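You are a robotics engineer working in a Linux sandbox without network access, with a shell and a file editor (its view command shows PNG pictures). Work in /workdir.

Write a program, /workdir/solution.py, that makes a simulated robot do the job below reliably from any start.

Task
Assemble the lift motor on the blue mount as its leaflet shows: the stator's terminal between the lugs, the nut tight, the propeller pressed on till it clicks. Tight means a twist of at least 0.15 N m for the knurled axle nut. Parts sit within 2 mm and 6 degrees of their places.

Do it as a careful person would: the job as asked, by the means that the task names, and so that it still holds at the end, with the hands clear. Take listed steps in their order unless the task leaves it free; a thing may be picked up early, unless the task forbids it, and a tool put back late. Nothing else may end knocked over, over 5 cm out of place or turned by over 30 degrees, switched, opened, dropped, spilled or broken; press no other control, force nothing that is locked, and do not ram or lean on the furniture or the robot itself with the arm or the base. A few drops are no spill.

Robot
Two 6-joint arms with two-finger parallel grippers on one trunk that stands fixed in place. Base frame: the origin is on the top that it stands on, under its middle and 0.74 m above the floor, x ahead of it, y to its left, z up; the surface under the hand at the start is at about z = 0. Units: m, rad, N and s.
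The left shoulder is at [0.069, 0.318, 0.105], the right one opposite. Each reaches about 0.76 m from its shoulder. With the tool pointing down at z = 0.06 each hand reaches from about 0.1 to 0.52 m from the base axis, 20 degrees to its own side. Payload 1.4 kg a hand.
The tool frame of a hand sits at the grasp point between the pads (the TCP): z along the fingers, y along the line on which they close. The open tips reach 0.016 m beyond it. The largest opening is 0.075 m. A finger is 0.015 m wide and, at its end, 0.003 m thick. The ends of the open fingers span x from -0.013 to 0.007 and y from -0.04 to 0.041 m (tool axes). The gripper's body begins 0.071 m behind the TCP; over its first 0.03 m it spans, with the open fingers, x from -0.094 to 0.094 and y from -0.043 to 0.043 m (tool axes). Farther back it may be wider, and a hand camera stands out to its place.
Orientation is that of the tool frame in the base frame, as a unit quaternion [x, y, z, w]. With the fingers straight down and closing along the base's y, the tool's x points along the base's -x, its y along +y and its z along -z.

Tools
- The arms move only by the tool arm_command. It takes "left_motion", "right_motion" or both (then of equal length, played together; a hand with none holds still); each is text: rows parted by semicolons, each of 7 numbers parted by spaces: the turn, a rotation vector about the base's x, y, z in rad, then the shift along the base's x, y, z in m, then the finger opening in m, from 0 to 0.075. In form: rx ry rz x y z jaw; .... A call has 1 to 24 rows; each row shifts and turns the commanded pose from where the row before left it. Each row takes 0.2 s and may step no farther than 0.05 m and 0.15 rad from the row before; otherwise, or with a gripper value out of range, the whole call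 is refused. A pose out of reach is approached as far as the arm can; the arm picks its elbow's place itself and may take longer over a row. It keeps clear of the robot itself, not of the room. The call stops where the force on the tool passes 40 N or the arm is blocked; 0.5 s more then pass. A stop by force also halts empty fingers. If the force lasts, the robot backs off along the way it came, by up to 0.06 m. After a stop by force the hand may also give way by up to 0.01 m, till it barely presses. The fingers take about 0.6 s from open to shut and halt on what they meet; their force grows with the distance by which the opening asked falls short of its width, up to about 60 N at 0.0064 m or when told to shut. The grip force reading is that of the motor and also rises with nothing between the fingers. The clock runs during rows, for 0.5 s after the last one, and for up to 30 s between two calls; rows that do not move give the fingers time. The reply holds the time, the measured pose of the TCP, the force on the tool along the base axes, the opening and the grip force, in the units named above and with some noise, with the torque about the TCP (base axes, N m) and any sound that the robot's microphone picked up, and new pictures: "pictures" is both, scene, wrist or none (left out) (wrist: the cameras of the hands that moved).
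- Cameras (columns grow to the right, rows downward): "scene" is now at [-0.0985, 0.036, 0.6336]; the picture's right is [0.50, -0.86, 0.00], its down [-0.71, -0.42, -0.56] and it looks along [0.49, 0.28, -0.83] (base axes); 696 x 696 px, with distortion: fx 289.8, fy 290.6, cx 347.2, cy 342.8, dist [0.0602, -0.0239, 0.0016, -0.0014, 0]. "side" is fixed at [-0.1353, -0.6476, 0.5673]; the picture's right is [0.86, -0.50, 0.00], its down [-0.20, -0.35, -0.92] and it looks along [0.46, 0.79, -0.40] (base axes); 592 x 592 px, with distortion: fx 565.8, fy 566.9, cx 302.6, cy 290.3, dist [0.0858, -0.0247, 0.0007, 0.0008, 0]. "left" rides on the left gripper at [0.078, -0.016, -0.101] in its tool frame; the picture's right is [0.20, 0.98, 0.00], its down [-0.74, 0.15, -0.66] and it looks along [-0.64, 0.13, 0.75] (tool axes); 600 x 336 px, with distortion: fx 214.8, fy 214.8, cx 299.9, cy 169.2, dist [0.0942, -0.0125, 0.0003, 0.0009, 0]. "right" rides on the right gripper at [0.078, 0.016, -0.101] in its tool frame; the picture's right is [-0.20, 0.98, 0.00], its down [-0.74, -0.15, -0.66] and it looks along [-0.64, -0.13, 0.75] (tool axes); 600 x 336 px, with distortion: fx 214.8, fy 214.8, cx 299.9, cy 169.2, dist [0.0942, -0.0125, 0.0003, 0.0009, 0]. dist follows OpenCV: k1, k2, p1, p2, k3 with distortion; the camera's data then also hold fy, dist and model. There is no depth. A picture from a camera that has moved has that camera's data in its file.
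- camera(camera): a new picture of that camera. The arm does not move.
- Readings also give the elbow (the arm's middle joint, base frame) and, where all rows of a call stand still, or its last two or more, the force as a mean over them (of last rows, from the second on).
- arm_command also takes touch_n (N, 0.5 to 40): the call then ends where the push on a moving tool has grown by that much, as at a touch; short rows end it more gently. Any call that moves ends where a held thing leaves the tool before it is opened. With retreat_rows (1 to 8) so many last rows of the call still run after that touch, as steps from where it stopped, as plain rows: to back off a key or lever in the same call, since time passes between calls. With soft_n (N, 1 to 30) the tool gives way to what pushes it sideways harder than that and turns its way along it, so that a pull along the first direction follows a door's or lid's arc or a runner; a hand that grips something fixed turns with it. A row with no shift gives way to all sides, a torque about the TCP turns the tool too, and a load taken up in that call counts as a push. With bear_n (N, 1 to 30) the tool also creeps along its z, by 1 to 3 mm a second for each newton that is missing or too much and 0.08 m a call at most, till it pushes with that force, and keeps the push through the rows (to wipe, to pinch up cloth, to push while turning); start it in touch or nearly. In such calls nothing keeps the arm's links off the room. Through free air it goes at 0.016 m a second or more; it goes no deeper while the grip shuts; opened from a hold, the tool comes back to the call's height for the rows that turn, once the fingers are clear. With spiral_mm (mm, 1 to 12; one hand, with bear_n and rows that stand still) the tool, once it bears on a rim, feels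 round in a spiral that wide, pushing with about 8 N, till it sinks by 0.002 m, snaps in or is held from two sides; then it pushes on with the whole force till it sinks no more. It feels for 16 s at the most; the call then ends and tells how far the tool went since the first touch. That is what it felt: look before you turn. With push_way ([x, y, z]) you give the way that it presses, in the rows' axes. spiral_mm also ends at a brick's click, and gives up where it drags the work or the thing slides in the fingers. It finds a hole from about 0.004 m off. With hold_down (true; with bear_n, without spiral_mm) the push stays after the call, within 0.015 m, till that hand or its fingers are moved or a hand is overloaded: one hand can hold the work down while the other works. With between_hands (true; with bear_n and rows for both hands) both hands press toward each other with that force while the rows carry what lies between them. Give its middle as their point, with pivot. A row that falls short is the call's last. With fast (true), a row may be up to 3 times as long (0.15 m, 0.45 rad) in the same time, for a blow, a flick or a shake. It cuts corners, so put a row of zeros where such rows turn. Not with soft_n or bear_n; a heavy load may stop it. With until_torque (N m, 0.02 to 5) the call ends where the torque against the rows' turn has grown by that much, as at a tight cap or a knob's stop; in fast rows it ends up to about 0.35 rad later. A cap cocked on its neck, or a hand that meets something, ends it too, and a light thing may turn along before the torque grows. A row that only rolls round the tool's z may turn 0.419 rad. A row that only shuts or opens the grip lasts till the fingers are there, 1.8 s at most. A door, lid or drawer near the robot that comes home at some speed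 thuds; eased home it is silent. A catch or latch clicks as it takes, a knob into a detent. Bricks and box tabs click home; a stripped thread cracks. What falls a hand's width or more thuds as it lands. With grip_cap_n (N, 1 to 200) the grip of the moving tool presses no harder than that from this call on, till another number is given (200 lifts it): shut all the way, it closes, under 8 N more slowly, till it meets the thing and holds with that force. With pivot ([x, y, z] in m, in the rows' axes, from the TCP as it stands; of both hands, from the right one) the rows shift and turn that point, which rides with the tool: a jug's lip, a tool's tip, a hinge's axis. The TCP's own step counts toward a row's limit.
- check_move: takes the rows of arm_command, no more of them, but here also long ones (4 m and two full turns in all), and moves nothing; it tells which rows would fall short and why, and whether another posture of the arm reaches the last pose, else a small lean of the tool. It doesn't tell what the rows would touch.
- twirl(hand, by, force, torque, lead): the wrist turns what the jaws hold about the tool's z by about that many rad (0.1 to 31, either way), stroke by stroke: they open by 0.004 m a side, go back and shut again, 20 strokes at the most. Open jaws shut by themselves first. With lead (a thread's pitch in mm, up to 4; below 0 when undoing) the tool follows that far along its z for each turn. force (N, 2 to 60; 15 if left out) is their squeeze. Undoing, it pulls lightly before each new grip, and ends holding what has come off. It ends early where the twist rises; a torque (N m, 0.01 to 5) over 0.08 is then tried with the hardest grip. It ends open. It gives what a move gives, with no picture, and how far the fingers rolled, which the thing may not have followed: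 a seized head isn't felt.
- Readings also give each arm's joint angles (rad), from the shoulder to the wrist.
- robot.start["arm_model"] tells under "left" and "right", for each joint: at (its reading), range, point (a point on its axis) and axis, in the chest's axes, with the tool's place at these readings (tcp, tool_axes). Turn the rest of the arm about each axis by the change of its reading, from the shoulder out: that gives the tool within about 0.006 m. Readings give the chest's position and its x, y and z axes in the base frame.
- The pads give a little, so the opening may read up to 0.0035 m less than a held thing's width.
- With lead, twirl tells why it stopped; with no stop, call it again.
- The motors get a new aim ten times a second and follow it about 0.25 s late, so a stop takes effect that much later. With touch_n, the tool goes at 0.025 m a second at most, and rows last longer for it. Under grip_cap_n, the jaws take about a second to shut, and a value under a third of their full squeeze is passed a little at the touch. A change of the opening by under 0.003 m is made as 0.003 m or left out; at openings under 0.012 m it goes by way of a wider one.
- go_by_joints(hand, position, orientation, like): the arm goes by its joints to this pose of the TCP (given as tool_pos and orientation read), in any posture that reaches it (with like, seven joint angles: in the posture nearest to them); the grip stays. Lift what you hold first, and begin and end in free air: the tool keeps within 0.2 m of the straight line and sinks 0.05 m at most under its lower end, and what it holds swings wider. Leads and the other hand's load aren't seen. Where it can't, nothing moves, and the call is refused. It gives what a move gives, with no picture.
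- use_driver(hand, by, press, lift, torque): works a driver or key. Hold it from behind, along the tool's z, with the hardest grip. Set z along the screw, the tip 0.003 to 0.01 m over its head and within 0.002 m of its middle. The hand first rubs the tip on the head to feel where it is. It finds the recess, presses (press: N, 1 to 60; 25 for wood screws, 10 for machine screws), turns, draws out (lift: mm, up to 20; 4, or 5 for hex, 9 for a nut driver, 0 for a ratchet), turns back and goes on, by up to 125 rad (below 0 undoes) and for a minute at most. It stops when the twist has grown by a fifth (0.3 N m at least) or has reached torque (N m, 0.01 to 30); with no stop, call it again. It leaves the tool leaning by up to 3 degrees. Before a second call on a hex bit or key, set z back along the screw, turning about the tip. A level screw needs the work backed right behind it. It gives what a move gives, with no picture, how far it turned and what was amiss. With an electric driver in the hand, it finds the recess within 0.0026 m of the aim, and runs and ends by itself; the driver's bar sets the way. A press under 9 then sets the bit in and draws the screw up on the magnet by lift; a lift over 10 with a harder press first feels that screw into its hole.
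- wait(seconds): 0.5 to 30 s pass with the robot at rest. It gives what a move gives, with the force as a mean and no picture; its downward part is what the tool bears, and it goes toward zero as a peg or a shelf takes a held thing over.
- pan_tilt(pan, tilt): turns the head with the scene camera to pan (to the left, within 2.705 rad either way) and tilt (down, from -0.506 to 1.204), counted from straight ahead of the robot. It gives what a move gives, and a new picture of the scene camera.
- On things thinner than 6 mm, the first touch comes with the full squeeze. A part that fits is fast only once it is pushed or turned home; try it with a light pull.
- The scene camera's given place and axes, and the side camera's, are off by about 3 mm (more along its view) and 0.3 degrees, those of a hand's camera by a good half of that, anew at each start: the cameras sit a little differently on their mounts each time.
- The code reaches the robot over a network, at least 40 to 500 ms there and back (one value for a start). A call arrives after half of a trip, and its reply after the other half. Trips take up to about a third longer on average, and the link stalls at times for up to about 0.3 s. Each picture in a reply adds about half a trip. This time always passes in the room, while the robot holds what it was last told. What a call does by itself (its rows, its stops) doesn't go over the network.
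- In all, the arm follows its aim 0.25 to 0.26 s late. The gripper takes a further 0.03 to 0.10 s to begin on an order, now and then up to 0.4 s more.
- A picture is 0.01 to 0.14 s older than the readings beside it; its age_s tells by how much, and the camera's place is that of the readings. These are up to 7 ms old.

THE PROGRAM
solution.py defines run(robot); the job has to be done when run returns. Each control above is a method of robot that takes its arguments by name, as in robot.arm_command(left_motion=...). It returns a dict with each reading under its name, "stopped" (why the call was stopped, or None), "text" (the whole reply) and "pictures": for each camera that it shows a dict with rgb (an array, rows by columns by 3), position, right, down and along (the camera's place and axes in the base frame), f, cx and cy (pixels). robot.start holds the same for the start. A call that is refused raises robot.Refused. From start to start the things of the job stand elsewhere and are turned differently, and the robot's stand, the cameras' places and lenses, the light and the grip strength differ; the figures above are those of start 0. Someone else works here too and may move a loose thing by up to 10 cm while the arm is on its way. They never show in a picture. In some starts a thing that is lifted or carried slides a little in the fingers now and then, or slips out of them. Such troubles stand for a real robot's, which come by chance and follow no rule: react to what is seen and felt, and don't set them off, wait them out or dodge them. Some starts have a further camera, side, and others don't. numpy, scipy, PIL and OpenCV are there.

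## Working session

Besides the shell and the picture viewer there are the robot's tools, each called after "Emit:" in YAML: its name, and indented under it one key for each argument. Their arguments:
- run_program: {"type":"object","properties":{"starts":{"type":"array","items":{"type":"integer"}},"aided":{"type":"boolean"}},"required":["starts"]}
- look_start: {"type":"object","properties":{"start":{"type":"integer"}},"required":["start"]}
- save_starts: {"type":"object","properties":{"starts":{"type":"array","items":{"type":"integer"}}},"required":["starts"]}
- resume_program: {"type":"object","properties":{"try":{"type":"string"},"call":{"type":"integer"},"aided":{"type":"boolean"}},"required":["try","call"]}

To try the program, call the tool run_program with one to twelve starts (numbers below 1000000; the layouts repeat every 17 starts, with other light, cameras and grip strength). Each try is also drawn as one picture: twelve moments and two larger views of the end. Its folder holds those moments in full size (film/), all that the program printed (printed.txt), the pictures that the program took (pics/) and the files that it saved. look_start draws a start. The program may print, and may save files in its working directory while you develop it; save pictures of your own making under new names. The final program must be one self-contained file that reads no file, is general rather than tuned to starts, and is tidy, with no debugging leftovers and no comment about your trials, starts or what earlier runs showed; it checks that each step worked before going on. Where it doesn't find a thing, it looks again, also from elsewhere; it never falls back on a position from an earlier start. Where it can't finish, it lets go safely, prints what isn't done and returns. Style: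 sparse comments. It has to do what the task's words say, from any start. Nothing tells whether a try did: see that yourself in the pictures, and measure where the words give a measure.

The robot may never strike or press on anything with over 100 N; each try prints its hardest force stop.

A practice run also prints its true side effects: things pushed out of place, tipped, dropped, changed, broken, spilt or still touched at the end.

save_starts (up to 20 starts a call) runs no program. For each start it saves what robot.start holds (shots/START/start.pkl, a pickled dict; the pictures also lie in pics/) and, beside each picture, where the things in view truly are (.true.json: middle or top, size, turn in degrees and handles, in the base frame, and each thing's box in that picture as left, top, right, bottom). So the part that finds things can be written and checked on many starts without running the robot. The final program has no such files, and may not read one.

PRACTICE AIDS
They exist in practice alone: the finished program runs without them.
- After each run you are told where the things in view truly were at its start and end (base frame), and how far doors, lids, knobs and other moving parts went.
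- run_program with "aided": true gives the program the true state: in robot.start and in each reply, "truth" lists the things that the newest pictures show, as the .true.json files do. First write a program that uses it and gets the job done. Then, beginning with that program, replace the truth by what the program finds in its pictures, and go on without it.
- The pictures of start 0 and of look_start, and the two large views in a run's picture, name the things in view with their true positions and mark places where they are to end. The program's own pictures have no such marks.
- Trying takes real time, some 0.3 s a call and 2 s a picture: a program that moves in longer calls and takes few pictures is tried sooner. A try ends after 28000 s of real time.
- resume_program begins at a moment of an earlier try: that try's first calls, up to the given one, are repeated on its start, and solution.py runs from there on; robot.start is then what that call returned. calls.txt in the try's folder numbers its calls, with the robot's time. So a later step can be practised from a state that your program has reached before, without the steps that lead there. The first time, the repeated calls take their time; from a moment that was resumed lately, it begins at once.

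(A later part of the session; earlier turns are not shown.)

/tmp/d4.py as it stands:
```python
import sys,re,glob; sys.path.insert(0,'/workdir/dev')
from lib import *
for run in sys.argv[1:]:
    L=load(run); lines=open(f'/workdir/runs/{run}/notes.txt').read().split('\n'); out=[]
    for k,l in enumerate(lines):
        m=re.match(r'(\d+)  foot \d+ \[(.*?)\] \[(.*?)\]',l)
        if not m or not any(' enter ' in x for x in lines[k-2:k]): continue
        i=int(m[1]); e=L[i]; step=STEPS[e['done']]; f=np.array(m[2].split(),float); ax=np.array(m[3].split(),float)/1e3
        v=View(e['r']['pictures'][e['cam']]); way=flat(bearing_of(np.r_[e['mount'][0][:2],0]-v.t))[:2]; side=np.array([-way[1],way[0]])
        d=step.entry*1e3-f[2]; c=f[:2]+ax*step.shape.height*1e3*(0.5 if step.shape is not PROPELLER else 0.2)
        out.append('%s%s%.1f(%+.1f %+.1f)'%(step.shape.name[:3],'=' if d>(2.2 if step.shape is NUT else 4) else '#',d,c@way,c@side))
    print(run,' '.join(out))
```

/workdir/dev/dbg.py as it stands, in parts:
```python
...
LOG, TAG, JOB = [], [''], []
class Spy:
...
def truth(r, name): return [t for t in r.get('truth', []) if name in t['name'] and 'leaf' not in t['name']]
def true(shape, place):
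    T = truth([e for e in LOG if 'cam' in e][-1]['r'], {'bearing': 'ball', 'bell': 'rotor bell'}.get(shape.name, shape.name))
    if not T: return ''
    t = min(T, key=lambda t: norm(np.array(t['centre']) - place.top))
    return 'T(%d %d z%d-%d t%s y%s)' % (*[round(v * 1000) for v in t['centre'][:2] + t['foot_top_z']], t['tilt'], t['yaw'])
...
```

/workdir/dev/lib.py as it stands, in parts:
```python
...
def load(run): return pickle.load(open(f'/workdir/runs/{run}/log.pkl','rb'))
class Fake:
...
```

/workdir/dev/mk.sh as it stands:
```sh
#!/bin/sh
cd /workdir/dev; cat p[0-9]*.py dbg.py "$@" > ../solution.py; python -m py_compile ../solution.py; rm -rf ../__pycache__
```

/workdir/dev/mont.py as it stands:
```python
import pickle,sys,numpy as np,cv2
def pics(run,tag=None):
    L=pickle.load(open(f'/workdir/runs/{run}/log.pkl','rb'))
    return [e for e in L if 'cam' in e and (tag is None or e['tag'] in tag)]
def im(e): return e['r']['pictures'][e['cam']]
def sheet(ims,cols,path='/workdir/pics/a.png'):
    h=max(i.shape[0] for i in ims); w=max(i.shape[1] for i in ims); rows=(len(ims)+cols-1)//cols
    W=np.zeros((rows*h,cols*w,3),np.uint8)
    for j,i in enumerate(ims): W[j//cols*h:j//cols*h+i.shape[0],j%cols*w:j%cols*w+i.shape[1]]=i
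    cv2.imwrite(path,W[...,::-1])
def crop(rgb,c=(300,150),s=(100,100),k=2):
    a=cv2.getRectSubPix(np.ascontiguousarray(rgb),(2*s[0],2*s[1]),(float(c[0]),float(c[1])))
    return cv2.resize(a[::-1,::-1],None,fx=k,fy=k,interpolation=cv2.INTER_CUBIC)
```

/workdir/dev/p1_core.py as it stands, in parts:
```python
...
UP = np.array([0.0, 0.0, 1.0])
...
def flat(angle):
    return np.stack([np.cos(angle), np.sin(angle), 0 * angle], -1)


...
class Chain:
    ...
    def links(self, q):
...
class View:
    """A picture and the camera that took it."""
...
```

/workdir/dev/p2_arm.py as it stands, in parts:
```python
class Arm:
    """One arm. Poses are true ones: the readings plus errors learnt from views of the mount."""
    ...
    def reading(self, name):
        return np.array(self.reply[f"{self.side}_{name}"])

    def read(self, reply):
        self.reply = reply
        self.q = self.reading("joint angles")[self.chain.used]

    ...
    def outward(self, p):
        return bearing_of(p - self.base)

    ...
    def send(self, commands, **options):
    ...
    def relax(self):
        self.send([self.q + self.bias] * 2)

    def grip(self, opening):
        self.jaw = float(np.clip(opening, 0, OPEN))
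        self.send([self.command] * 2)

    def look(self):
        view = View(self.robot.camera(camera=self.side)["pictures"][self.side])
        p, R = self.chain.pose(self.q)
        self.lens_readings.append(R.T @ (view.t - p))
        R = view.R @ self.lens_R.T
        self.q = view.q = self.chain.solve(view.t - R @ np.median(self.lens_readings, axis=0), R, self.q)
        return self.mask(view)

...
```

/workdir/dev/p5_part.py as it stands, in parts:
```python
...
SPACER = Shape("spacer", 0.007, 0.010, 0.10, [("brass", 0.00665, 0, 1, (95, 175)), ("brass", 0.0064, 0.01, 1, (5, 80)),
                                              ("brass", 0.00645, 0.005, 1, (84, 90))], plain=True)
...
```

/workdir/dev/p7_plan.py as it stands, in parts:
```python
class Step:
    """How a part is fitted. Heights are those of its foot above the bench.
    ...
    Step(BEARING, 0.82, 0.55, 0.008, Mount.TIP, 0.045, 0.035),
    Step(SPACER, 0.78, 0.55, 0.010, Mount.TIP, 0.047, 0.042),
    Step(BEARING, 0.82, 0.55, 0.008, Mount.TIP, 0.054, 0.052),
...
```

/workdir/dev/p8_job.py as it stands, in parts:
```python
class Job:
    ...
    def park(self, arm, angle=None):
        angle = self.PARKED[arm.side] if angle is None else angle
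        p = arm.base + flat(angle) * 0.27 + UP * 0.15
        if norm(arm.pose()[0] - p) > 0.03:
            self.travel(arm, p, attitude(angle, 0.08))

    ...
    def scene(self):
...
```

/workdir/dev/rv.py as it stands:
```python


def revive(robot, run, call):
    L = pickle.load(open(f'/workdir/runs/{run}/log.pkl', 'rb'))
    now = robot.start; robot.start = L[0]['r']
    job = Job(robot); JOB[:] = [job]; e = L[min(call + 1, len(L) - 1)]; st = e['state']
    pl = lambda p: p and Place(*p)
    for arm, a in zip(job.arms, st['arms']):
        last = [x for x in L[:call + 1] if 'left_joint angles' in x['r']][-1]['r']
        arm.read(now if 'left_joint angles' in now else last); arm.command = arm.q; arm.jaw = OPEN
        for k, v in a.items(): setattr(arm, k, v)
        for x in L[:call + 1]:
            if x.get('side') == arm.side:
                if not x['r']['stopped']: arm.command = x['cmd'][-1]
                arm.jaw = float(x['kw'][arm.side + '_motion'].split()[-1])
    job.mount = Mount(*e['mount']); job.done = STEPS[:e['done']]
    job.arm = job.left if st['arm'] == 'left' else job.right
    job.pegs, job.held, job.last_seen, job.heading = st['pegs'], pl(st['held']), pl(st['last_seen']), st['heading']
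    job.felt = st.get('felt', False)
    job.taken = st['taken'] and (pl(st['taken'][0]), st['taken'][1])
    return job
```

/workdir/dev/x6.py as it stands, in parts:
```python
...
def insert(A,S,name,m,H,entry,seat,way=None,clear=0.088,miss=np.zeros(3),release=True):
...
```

View /workdir/runs/019_start29/film.png

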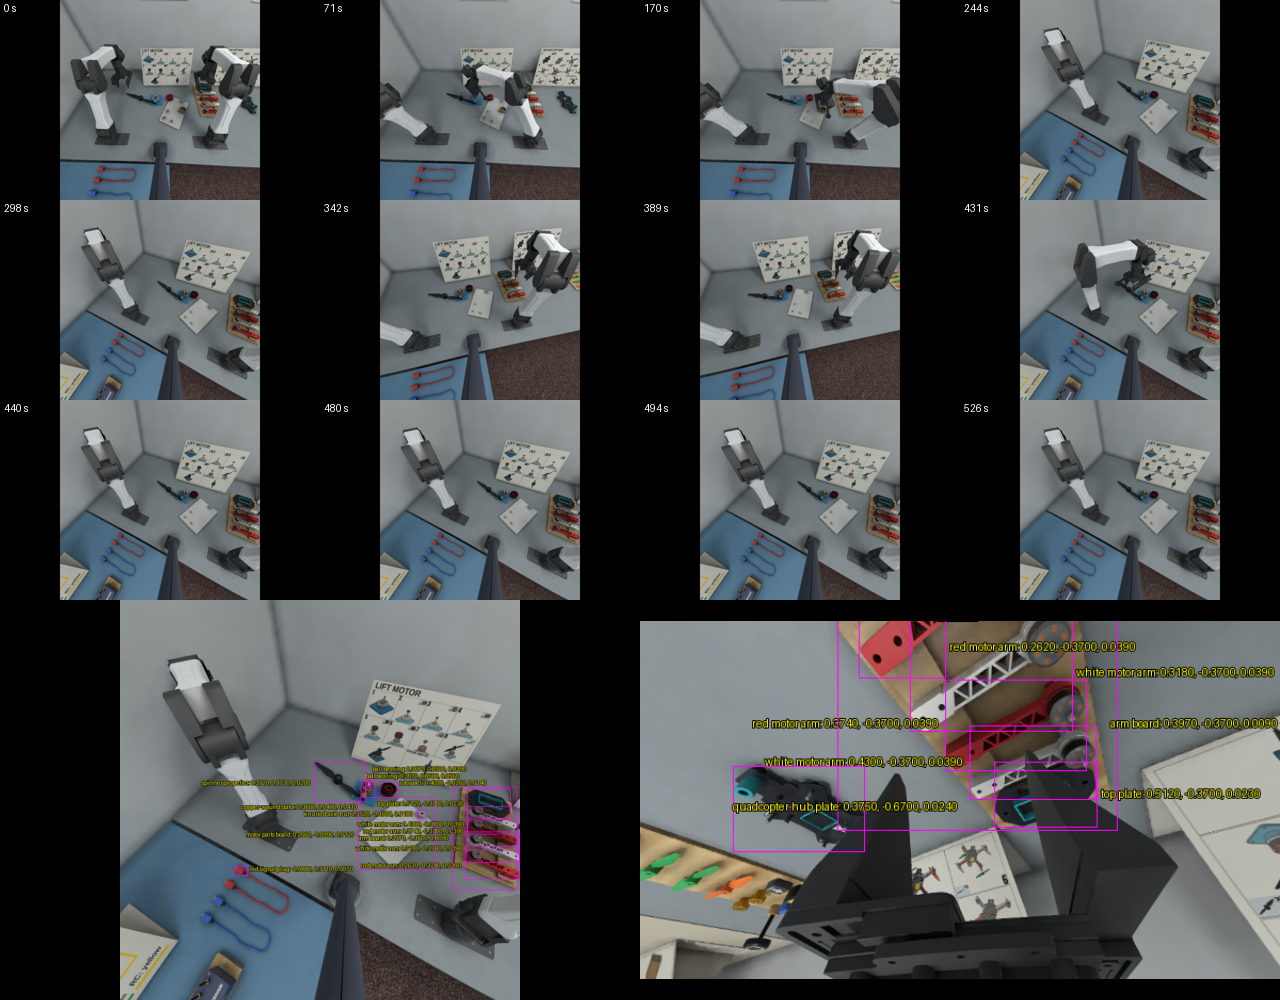

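View /workdir/runs/019_start30/film.png

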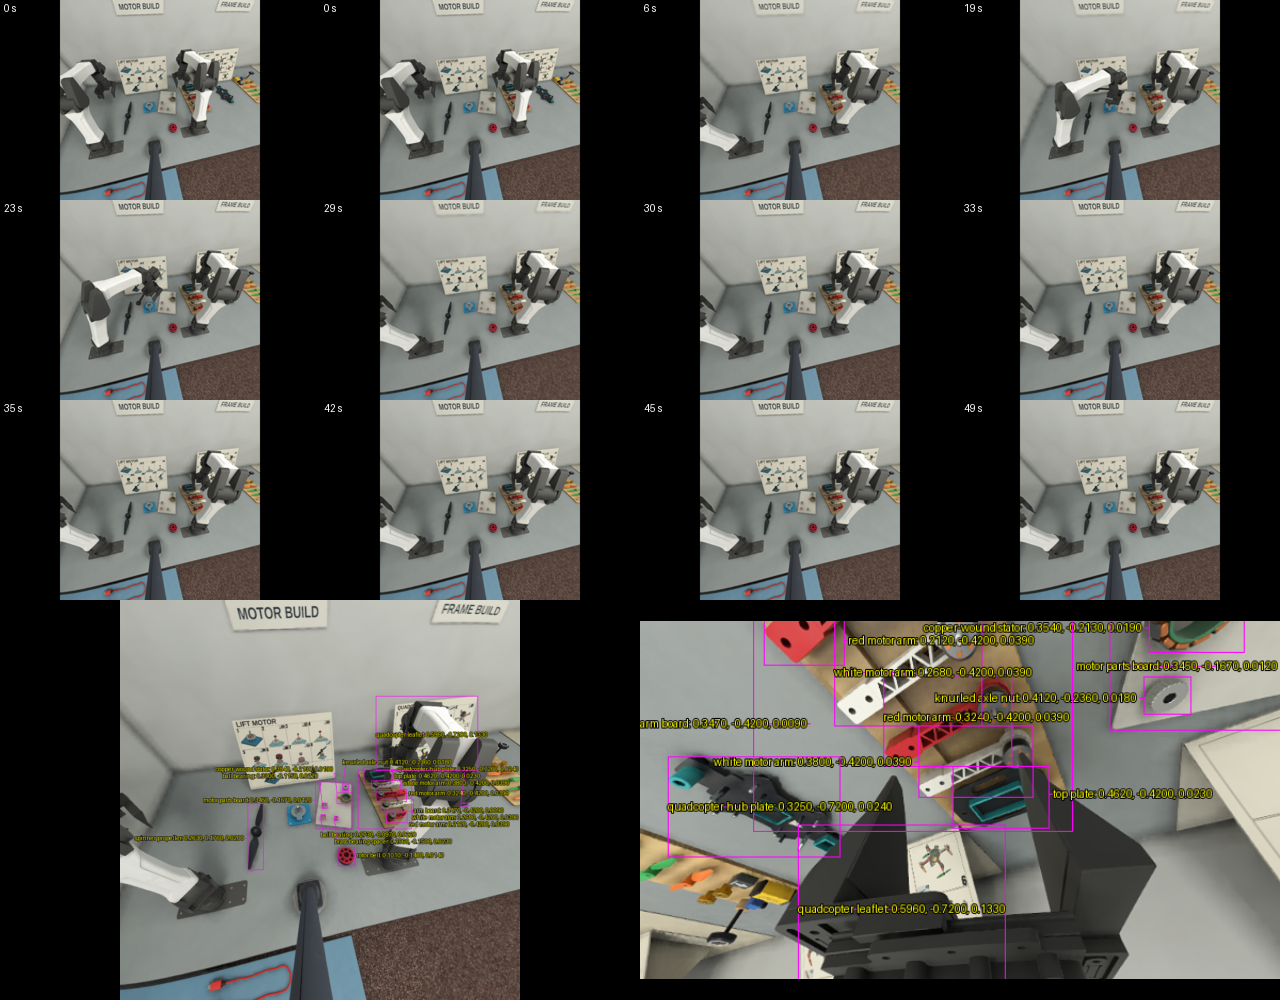

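```bash
cd /workdir && grep -c SLID runs/01[4-9]*/notes.txt | grep -v ":0"; cat > /tmp/w.py <<'E'
import sys,glob,json; sys.path.insert(0,'/workdir/dev')
from lib import *
L=load('019_start30'); A=Arm(Fake(L[0]['r']),'left'); print('base',A.base, A.chain.limits.T)
for i in (0,2,13,16,19):
    A.read(L[i]['r']); p,R,ax,pts=A.chain.links(A.q); print(i,p,pts[3],pts[4],pts[5],A.outward(p))
v=View(L[0]['r']['pictures']['scene']); 
L=load('019_start29'); A=Arm(Fake(L[0]['r']),'right')
for i in range(173,179):
    if 'right_tool_pos' in L[i]['r']: A.read(L[i]['r']); print(i,L[i]['tag'],L[i]['r']['clock'],A.reading('tool_pos'),A.gap,A.reading('grip_force'),L[i]['r'].get('heard'),len(L[i].get('cmd',[])))
for d in sorted(glob.glob('/workdir/shots/*'),key=lambda d:int(d.split('/')[-1]))[:17]:
    S=pickle.load(open(d+'/start.pkl','rb')); T=json.load(open(glob.glob(d+'/pics/*scene.true.json')[0])); T=T if isinstance(T,list) else T['things']
    h=[t['centre'] for t in T if 'hub' in t['name'] or 'arm board' in t['name']]
    print(d.split('/')[-1],S['left_tool_pos'],S['right_tool_pos'],h[:1], 'side' in S['pictures'])
E
python /tmp/w.py
```

```text
runs/017_start4/notes.txt:1
runs/019_start26/notes.txt:1
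base [0.06 0.3  0.  ] [[-2.583 -1.536  0.035 -1.536  0.035 -2.059]
 [ 3.019  2.059  3.054  1.536  3.107  2.059]]
0 [0.397 0.295 0.117] [0.442 0.297 0.357] [0.482 0.296 0.283] [0.442 0.296 0.248] -0.01607133470114513
2 [0.259 0.492 0.145] [0.281 0.513 0.387] [0.312 0.544 0.315] [0.285 0.518 0.278] 0.7697198435002479
13 [0.264 0.486 0.152] [0.279 0.515 0.394] [0.31  0.545 0.323] [0.284 0.518 0.285] 0.7409535129163036
16 [0.254 0.488 0.154] [0.272 0.517 0.396] [0.301 0.547 0.324] [0.276 0.519 0.287] 0.77152892476281
19 [0.254 0.488 0.155] [0.27  0.517 0.397] [0.3   0.548 0.325] [0.275 0.52  0.288] 0.7687681513713043
173 bell:grip<take<<module><_run_code<_run_module_as_main 216.6 [ 0.384 -0.06   0.031] 0.0564 53.2 None 2
175 bell:lift<<module> 218.3 [ 0.386 -0.059  0.05 ] 0.0564 52.7 None 3
176 bell:rise<travel<place 220.2 [ 0.387 -0.059  0.111] 0.0571 0.0 None 6
177 bell:travel<place 221.6 [ 0.388 -0.055  0.113] 0.0 38.2 None 6
178 bell:relax<recover<<module><_run_code<_run_module_as_main 222.8 [ 0.387 -0.057  0.114] 0.0 37.6 None 2
0 [0.1881, 0.6288, 0.111] [0.3979, -0.2948, 0.1249] [[0.325, -0.37, 0.024]] True
1 [0.3965, 0.294, 0.1177] [0.3981, -0.2945, 0.1252] [[0.397, -0.37, 0.009]] True
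2 [0.3972, 0.294, 0.1171] [0.3974, -0.2947, 0.1245] [[0.325, -0.42, 0.024]] True
3 [0.3967, 0.2937, 0.1175] [0.3981, -0.2946, 0.1254] [[0.397, -0.37, 0.009]] True
4 [0.3974, 0.2934, 0.1181] [0.3977, -0.2946, 0.1258] [[0.397, -0.37, 0.009]] True
5 [0.3972, 0.2948, 0.1169] [0.3974, -0.2946, 0.1249] [[0.275, -0.42, 0.024]] True
6 [0.3978, 0.2939, 0.1171] [0.3974, -0.2957, 0.1251] [[0.397, -0.37, 0.009]] True
7 [0.3972, 0.2937, 0.1179] [0.398, -0.2948, 0.1247] [[0.325, -0.42, 0.024]] True
8 [0.3952, 0.2941, 0.1184] [0.3972, -0.294, 0.1251] [[0.397, -0.37, 0.009]] True
9 [0.3977, 0.2939, 0.117] [0.3982, -0.2946, 0.1247] [[0.297, -0.17, 0.009]] True
10 [0.3978, 0.2939, 0.1181] [0.3978, -0.2948, 0.1259] [[0.397, -0.37, 0.009]] True
11 [0.3972, 0.2939, 0.1171] [0.3979, -0.2949, 0.1248] [[0.275, -0.37, 0.024]] True
12 [0.3975, 0.2937, 0.1194] [0.3974, -0.2943, 0.1244] [[0.397, -0.37, 0.009]] True
13 [0.3975, 0.2947, 0.1176] [0.3978, -0.2951, 0.125] [[0.347, -0.42, 0.009]] True
14 [0.3979, 0.2939, 0.1173] [0.3974, -0.295, 0.1246] [[0.397, -0.37, 0.009]] True
15 [0.397, 0.2939, 0.1177] [0.3978, -0.2939, 0.125] [[0.397, -0.37, 0.009]] True
16 [0.3976, 0.2947, 0.1173] [0.3975, -0.2951, 0.1253] [[0.275, -0.32, 0.024]] True
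```

```bash
cd /workdir && grep -B4 -A4 SLID runs/019_start26/notes.txt runs/017_start4/notes.txt -h | cut -c1-170; cat > /tmp/gf.py <<'E'
import sys,glob; sys.path.insert(0,'/workdir/dev')
from lib import *
for pat in sys.argv[1:]:
  for d in sorted(glob.glob(f'/workdir/runs/{pat}*')):
    L=load(d.split('/')[-1]); out=[]
    for i,e in enumerate(L):
        if e.get('held') and e.get('side') and float(e['kw'][e['side']+'_motion'].split()[-1])==0:
            s=e['side']; f=e['r'][s+'_grip_force']
            if f<25 or e['r'][s+'_finger_gap']<0.005: out.append((i,e['tag'][:18],f,e['r'][s+'_finger_gap']))
    print(d.split('/')[-1],out)
E
python /tmp/gf.py 015 017 019; python /tmp/d4.py 019_start2{0,3,6,7,9}
```

```text
149 measure 0.917 [143.2 -8.3 37.8] [45.3 -188.1] None T(141 -12 z0-40 t12 y-81.0)
149  miss [0.6 -1.2 0.4]
150 grip 0.057
151  held 0.895 [-0.7 0.7 -1.6] [-31.3 1.9] 0.872 [-0.8 0.7 -1.4] 
155  held 0.012 [0.4 1.1 -1.6] [-32.0 0.7] 0.860 [2.3 0.7 2.5] SLID
155  foot 89 [-1.4 2.5 82.6] [-74.9 -0.5] T(264 253 z82-115 t4 y-23.0)
156  held 0.837 [2.3 0.6 2.5] [38.2 -0.3] 0.849 [2.2 0.7 2.6] 
156  foot 89 [-1.3 2.4 82.4] [-76.2 1.2] T(264 253 z82-115 t4 y-23.0)
158  held 0.849 [2.3 0.6 2.5] [39.1 -3.8] 0.851 [2.2 0.5 2.6] 
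--
145 measure 1.000 [257.7 -159.1 25.5] [-0.2 -0.1] None T(264 -158 z18-28 t0 y95.0)
145  miss [0.9 0.1 1.0]
146 grip 0.012
147  held 0.833 [-1.5 -0.4 5.4] [-251.8 9.4] 0.917 [-1.6 -0.4 5.4] 
151  held 0.500 [-0.9 -0.4 5.4] [-252.0 9.2] 0.833 [-1.5 -0.4 6.9] SLID
151  foot 128 [2.8 -4.3 81.8] [32.5 4.4] T(370 47 z80-90 t1 y115.0)
152  held 0.667 [-1.6 -0.4 6.9] [-269.7 -10.6] 0.750 [-1.6 -0.4 6.9] 
152  foot 130 [2.7 -4.2 81.9] [31.7 4.7] T(370 47 z80-90 t1 y115.0)
154  held 0.833 [-1.6 -0.4 6.9] [-269.8 -10.7] 0.917 [-1.8 -0.4 7.2] 
015_start1 []
015_start2 []
017_start10 []
017_start4 []
017_start5 []
017_start7 []
019_start20 []
019_start23 []
019_start26 []
019_start27 []
019_start29 [(176, 'bell:rise<travel<p', 0.0, 0.0571), (177, 'bell:travel<place', 38.2, 0.0)]
019_start30 []
019_start20 bea=8.5(+1.7 +0.1) spa#-1.3(-3.2 +3.4) spa=10.2(+0.7 -0.4) bea#2.4(-0.6 +0.1) bea=10.4(+0.1 +0.2) sta=5.4(-0.1 -0.4) bel=5.4(+1.1 +0.1) nut=2.7(-1.1 +3.0) nut=3.2(+0.9 -0.3) pro=7.7(+1.1 +0.1)
019_start23 bea=7.4(+0.4 -0.4) spa#-0.4(+0.6 +2.3) spa=6.9(+0.3 +0.0) bea=7.7(+0.8 +0.1) sta=5.9(-0.2 -0.2) bel=13.3(+0.4 -0.3) nut#0.5(-1.4 +3.3) nut=3.1(+0.5 +0.1) pro=10.9(+0.1 +0.3)
019_start26 bea=7.7(-0.1 -0.3) spa#-2.2(-1.7 +4.4) spa#3.5(-0.6 +0.2) spa=8.4(+0.0 +0.2) bea=9.8(-0.6 -0.1) sta=4.8(-1.2 -0.1) bel=9.2(+0.6 -0.3) nut=2.6(-0.9 +4.3) nut=3.5(+0.0 -0.2) pro=8.4(-0.9 -0.0)
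019_start27 bea#1.9(-0.1 -0.0) bea=10.4(+0.2 -0.0) spa#-1.6(-1.6 +2.7) spa=10.5(+1.7 -0.3) bea#2.4(-0.7 -0.5) bea=8.2(-0.0 -0.3) sta=6.1(+0.8 -0.5) bel=11.9(+0.6 -0.1) nut=3.7(-2.3 +4.2) nut=3.0(+0.7 +0.2) pro=7.9(+0.1 +0.8)
019_start29 bea=7.4(+0.8 +0.1) spa#-2.4(-0.8 +4.2) spa#3.4(+0.9 -0.2) spa=7.2(-0.1 +0.0) bea=5.4(+0.9 -0.1) sta=5.8(+0.1 -0.4)
```

```bash
cd /workdir && sed -n '/== spacer 0/,/== bearing/p' runs/019_start29/notes.txt | grep -v "held" | tail -26 | cut -c1-130; sed -n '/== nut 0/,/== prop/p' runs/019_start23/notes.txt | grep -E "stroke|miss" | tail -42 | cut -c1-100
```

```text
65  foot 120 [-0.0 2.7 87.3] [0.9 6.7] T(367 53 z86-97 t1 y53.0)
67  foot 120 [-1.2 3.3 87.2] [8.3 1.8] T(365 53 z86-97 t1 y53.0)
69  foot 128 [-5.5 -0.2 86.9] [27.1 15.1] T(361 50 z86-96 t2 y53.0)
71  foot 123 [-3.3 2.5 87.0] [17.8 3.5] T(364 53 z86-97 t1 y53.0)
72  enter [-4.8 2.9 1.4] [2.2 1.3 6.8]
73  enter [-5.1 3.2 1.4] [-2.1 -2.3 4.5]
74  enter [-5.0 3.3 0.6] [0.7 0.5 7.7]
75  foot 109 [-3.5 2.6 72.6] [32.8 25.9] T(364 53 z72-82 t3 y53.0)
78  foot 107 [-2.5 0.3 75.6] [2.4 1.3] T(362 48 z78-88 t1 y53.0)
80  foot 107 [0.3 0.0 75.7] [-9.9 3.1] T(364 48 z78-88 t0 y53.0)
81  enter [0.4 -0.6 -2.8] [-0.9 -0.1 1.0]
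82  enter [0.2 -0.6 -4.5] [-1.1 -0.5 3.4]
83  enter [0.3 -0.7 -4.5] [-4.2 -3.8 2.2]
84  enter [0.3 -0.7 -5.2] [-4.4 -3.9 3.4]
85  foot 97 [0.8 0.4 66.8] [1.6 17.7] T(365 48 z69-80 t1 y56.0)
87  foot 105 [-2.4 -2.5 75.7] [-10.6 2.7] T(364 47 z75-85 t0 y56.0)
89  foot 100 [1.7 1.8 76.3] [-27.0 -16.4] T(368 52 z76-86 t1 y56.0)
91  foot 99 [0.4 0.7 76.0] [-22.2 -11.1] T(367 51 z76-86 t1 y56.0)
92  enter [-1.3 0.1 0.8] [-0.5 -0.7 0.8]
93  enter [-1.0 -1.0 -7.6] [-2.0 -3.3 -0.5]
94  foot 92 [-0.1 -0.1 63.0] [-3.2 10.6] T(367 50 z63-73 t1 y56.0)
95  lower [0.0 0.1 46.2] [3.7 4.7 1.8]
99 axle 0.600 [-0.0 0.0 52.7] None T(367 50 z42-52 t0 y57.0)
99 axle 0.100 [-0.0 -0.0 56.4] None T(367 50 z42-52 t0 y57.0)
99 axle 0.158 [0.0 -0.0 68.1] None T(367 50 z42-52 t0 y57.0)
99 == bearing 0
242 stroke [0.0 -0.0 84.8] -0.993 0.050 [2.2 -4.4 2.1] 0
246  miss [0.5 0.5 1.4]
248 stroke [0.0 -0.0 84.1] -0.984 0.070 [2.5 -3.1 1.3] 0
252  miss [1.6 2.3 0.7]
254 stroke [0.0 -0.0 83.8] -0.984 0.060 [2.9 -3.2 1.2] 0
258  miss [2.2 3.0 -0.4]
260  miss [0.0 0.2 0.7]
262 stroke [0.1 -0.1 83.3] -0.991 0.050 [1.7 -3.6 1.6] 0
266  miss [-1.3 -0.2 1.2]
268 stroke [-0.0 0.0 82.9] -0.988 0.050 [0.9 -2.8 0.8] 0
272  miss [-0.6 0.2 1.3]
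274 stroke [0.0 0.0 82.5] -0.990 0.080 [1.4 -3.7 0.7] 0
278  miss [-1.0 0.7 -0.5]
280 stroke [-0.0 0.1 82.0] -0.988 0.060 [0.2 -2.7 0.9] 0
284  miss [-0.1 1.6 -1.1]
288 stroke [0.1 -0.1 81.7] -0.993 0.050 [3.5 -3.8 2.6] 0
292  miss [2.0 1.9 -2.6]
294  miss [-0.5 0.0 -1.9]
298 stroke [0.0 -0.0 81.0] -0.995 0.070 [3.4 -4.2 1.9] 0
302  miss [0.8 1.2 -2.2]
304  miss [-0.5 1.5 -1.9]
308 stroke [0.0 0.0 80.9] -1.004 0.100 [2.7 -4.9 2.6] 0
312  miss [1.1 0.7 -1.2]
316 stroke [0.0 -0.0 80.7] -0.998 0.050 [4.1 -4.3 1.3] 0
320  miss [2.4 2.3 -3.7]
322  miss [0.0 -0.7 -1.6]
326 stroke [0.0 -0.0 79.9] -1.000 0.030 [3.2 -3.3 2.1] 0
330  miss [0.4 2.5 -2.6]
332  miss [-0.1 1.0 -2.2]
336 stroke [0.1 -0.1 79.5] -1.000 0.060 [4.5 -4.4 2.0] 0
340  miss [2.5 2.2 -3.9]
342  miss [-0.5 -0.2 -2.5]
344  miss [-0.2 -0.7 -2.2]
348 stroke [0.0 -0.0 79.6] -1.007 -0.060 [2.8 -2.2 1.7] 0
352  miss [1.4 2.1 -4.1]
354  miss [0.1 0.0 -2.4]
356  miss [0.1 -0.1 -0.5]
358 stroke [0.0 -0.0 79.6] 0.822 0.100 [0.1 -0.8 -0.4] 1
362  miss [-1.7 -1.1 2.4]
364  miss [0.1 -0.6 2.7]
366  miss [-1.1 1.2 -2.2]
368 stroke [0.0 -0.1 79.3] 0.850 -0.040 [0.6 -0.7 0.3] 2
```

```bash
cd /workdir/dev && python - <<'E'
def sub(f,a,b,n=1):
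    s=open(f).read(); assert s.count(a)==n,(f,a,s.count(a)); open(f,'w').write(s.replace(a,b))
f='p8_job.py'
sub(f,'''        p = arm.base + flat(angle) * 0.27 + UP * 0.15
''','''        if arm is self.left:
            # A wall stands to the left of the work.
            room = max(self.robot.start["left_tool_pos"][1], self.mount.centre[1] + 0.42 if self.mount else 0)
            angle = min(angle, np.arcsin(np.clip((room - arm.base[1]) / 0.27, 0, 1)))
        p = arm.base + flat(angle) * 0.27 + UP * 0.15
''')
sub('p7_plan.py','Step(SPACER, 0.78, 0.55, 0.010,','Step(SPACER, 0.78, 0.55, 0.008,')
E
sed -n 362,374p ../runs/019_start23/calls.txt | cut -c1-120
cat > e11.py <<'E'
def run(robot):
    robot = Spy(robot); job = revive(robot, '019_start23', 370); arm = job.left
    def yaw():
        arm.look(); return [t['yaw'] for t in truth(LOG[-1]['r'], 'nut')], [t['yaw'] for t in truth(LOG[-1]['r'], 'rotor')]
    print('start', yaw(), arm.q[5])
    arm.grip(0); q = arm.q.copy(); print('gripped', yaw(), arm.q[5], arm.reading('moment')[2])
    for k in range(1, 9):
        arm.send([q - np.r_[0, 0, 0, 0, 0, 0.02 * k]] * 3)
        print(k, arm.reading('moment')[2], arm.reply.get('heard'), yaw(), round(arm.q[5], 3), round(q[5] - 0.02 * k, 3))
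    arm.relax(); arm.grip(0.04); print('end', yaw())
E
./mk.sh rv.py e11.py; python - <<'E'
import sys; sys.path.insert(0,'/workdir/dev')
from lib import *
L=load('019_start23')
for i in range(340,372):
    e=L[i]
    if 'cam' in e: print(i,[(t['yaw']) for t in e['r']['truth'] if 'nut' in t['name'] or 'rotor' in t['name']],end=' ')
    elif 'until_torque' in e['kw']: print('\n',i,L[i-1]['r']['left_joint angles'][-1],e['r']['left_joint angles'][-1],e['r']['stopped'],e['r']['clock']-L[i-1]['r']['clock'])
E
```

```text
362 597.4 s camera
363 598.8 s arm_command
364 599.0 s camera
365 600.4 s arm_command
366 600.5 s camera
367 602.0 s arm_command
368 604.1 s arm_command
369 605.2 s arm_command
370 606.4 s arm_command
371 607.7 s arm_command
372 607.9 s camera
373 609.4 s arm_command
374 611.8 s arm_command
340 [148.0, -105.0] 342 [148.0, -105.0] 344 [148.0, -105.0] 
 346 1.007 0.161 None 6.7000000000000455

 347 0.161 -0.689 None 5.5

 348 -0.689 -1.007 None 2.5
352 [148.0, 142.0] 354 [148.0, 142.0] 356 [148.0, 142.0] 
 358 1.011 0.822 stopped in row 9 (left hand): the torque grew by the amount asked; the commanded pose is now the measured one 3.6000000000000227
362 [148.0, 130.0] 364 [148.0, 130.0] 366 [148.0, 130.0] 
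 368 0.99 0.85 stopped in row 7 (left hand): the torque grew by the amount asked; the commanded pose is now the measured one 2.1000000000000227
```

Emit:
resume_program:
  try: "019_start23"
  call: 370
  aided: true

```text
start 23: the program ran to its end; ended at 624 s after 22 calls; force stops 0; side effects: none; picture: runs/020_start23/film.png
truly, at the start (base frame, m): ball bearing middle [0.307, -0.091, 0.022], turned 84.0 degrees; ball bearing middle [0.367, -0.098, 0.022], turned 84.0 degrees; brass bearing spacer middle [0.302, -0.146, 0.023], turned 84.0 degrees; copper-wound stator middle [0.376, -0.176, 0.019], turned -96.0 degrees; rotor bell middle [0.263, -0.204, 0.02], turned 118.0 degrees; knurled axle nut middle [0.472, -0.199, 0.018], turned 84.0 degrees; spinner propeller middle [0.337, 0.224, 0.02], turned -55.0 degrees; red motor arm middle [0.374, -0.37, 0.039], turned 90.0 degrees; white motor arm middle [0.43, -0.37, 0.039], turned 90.0 degrees; white motor arm middle [0.318, -0.37, 0.039], turned 90.0 degrees; arm board middle [0.397, -0.37, 0.009], turned -90.0 degrees; top plate middle [0.512, -0.37, 0.023], turned 0.0 degrees; red motor arm middle [0.262, -0.37, 0.039], turned 90.0 degrees; motor parts board middle [0.392, -0.146, 0.012], turned -96.0 degrees; lift motor leaflet middle [0.643, 0.025, 0.133], turned -89.0 degrees; quadcopter hub plate middle [0.375, -0.67, 0.024], turned -90.0 degrees
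truly, at the end (base frame, m): ball bearing middle [0.367, 0.05, 0.055], turned 88.0 degrees; ball bearing middle [0.367, 0.05, 0.038], turned 90.0 degrees; brass bearing spacer middle [0.367, 0.05, 0.047], turned 90.0 degrees; copper-wound stator middle [0.359, 0.049, 0.041], turned -90.0 degrees; rotor bell middle [0.366, 0.049, 0.051], turned 148.0 degrees; knurled axle nut middle [0.367, 0.05, 0.069], turned 130.0 degrees; spinner propeller middle [0.337, 0.224, 0.02], turned -55.0 degrees; white motor arm middle [0.318, -0.37, 0.039], turned 90.0 degrees; red motor arm middle [0.262, -0.37, 0.039], turned 90.0 degrees; red motor arm middle [0.374, -0.37, 0.039], turned 90.0 degrees; arm board middle [0.397, -0.37, 0.009], turned -90.0 degrees; white motor arm middle [0.43, -0.37, 0.039], turned 90.0 degrees; motor parts board middle [0.392, -0.146, 0.012], turned -96.0 degrees; top plate middle [0.512, -0.37, 0.023], turned 0.0 degrees; lift motor leaflet middle [0.643, 0.025, 0.133], turned -89.0 degrees; quadcopter hub plate middle [0.375, -0.67, 0.024], turned -90.0 degrees
start ([130.0], [148.0]) 0.8503754639208333
gripped ([130.0], [148.0]) 0.8499708199486022 -0.03
1 0.06 None ([130.0], [148.0]) 0.849 0.83
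2 0.19 None ([130.0], [148.0]) 0.847 0.81
3 0.35 None ([130.0], [148.0]) 0.845 0.79
4 0.53 None ([130.0], [148.0]) 0.842 0.77
5 0.64 None ([130.0], [148.0]) 0.835 0.75
6 0.7 None ([130.0], [148.0]) 0.829 0.73
7 0.75 None ([130.0], [148.0]) 0.816 0.71
8 0.81 None ([130.0], [148.0]) 0.801 0.69
end ([130.0], [148.0])
```

```bash
cd /workdir && dev/mk.sh
```

```text
(no output)
```

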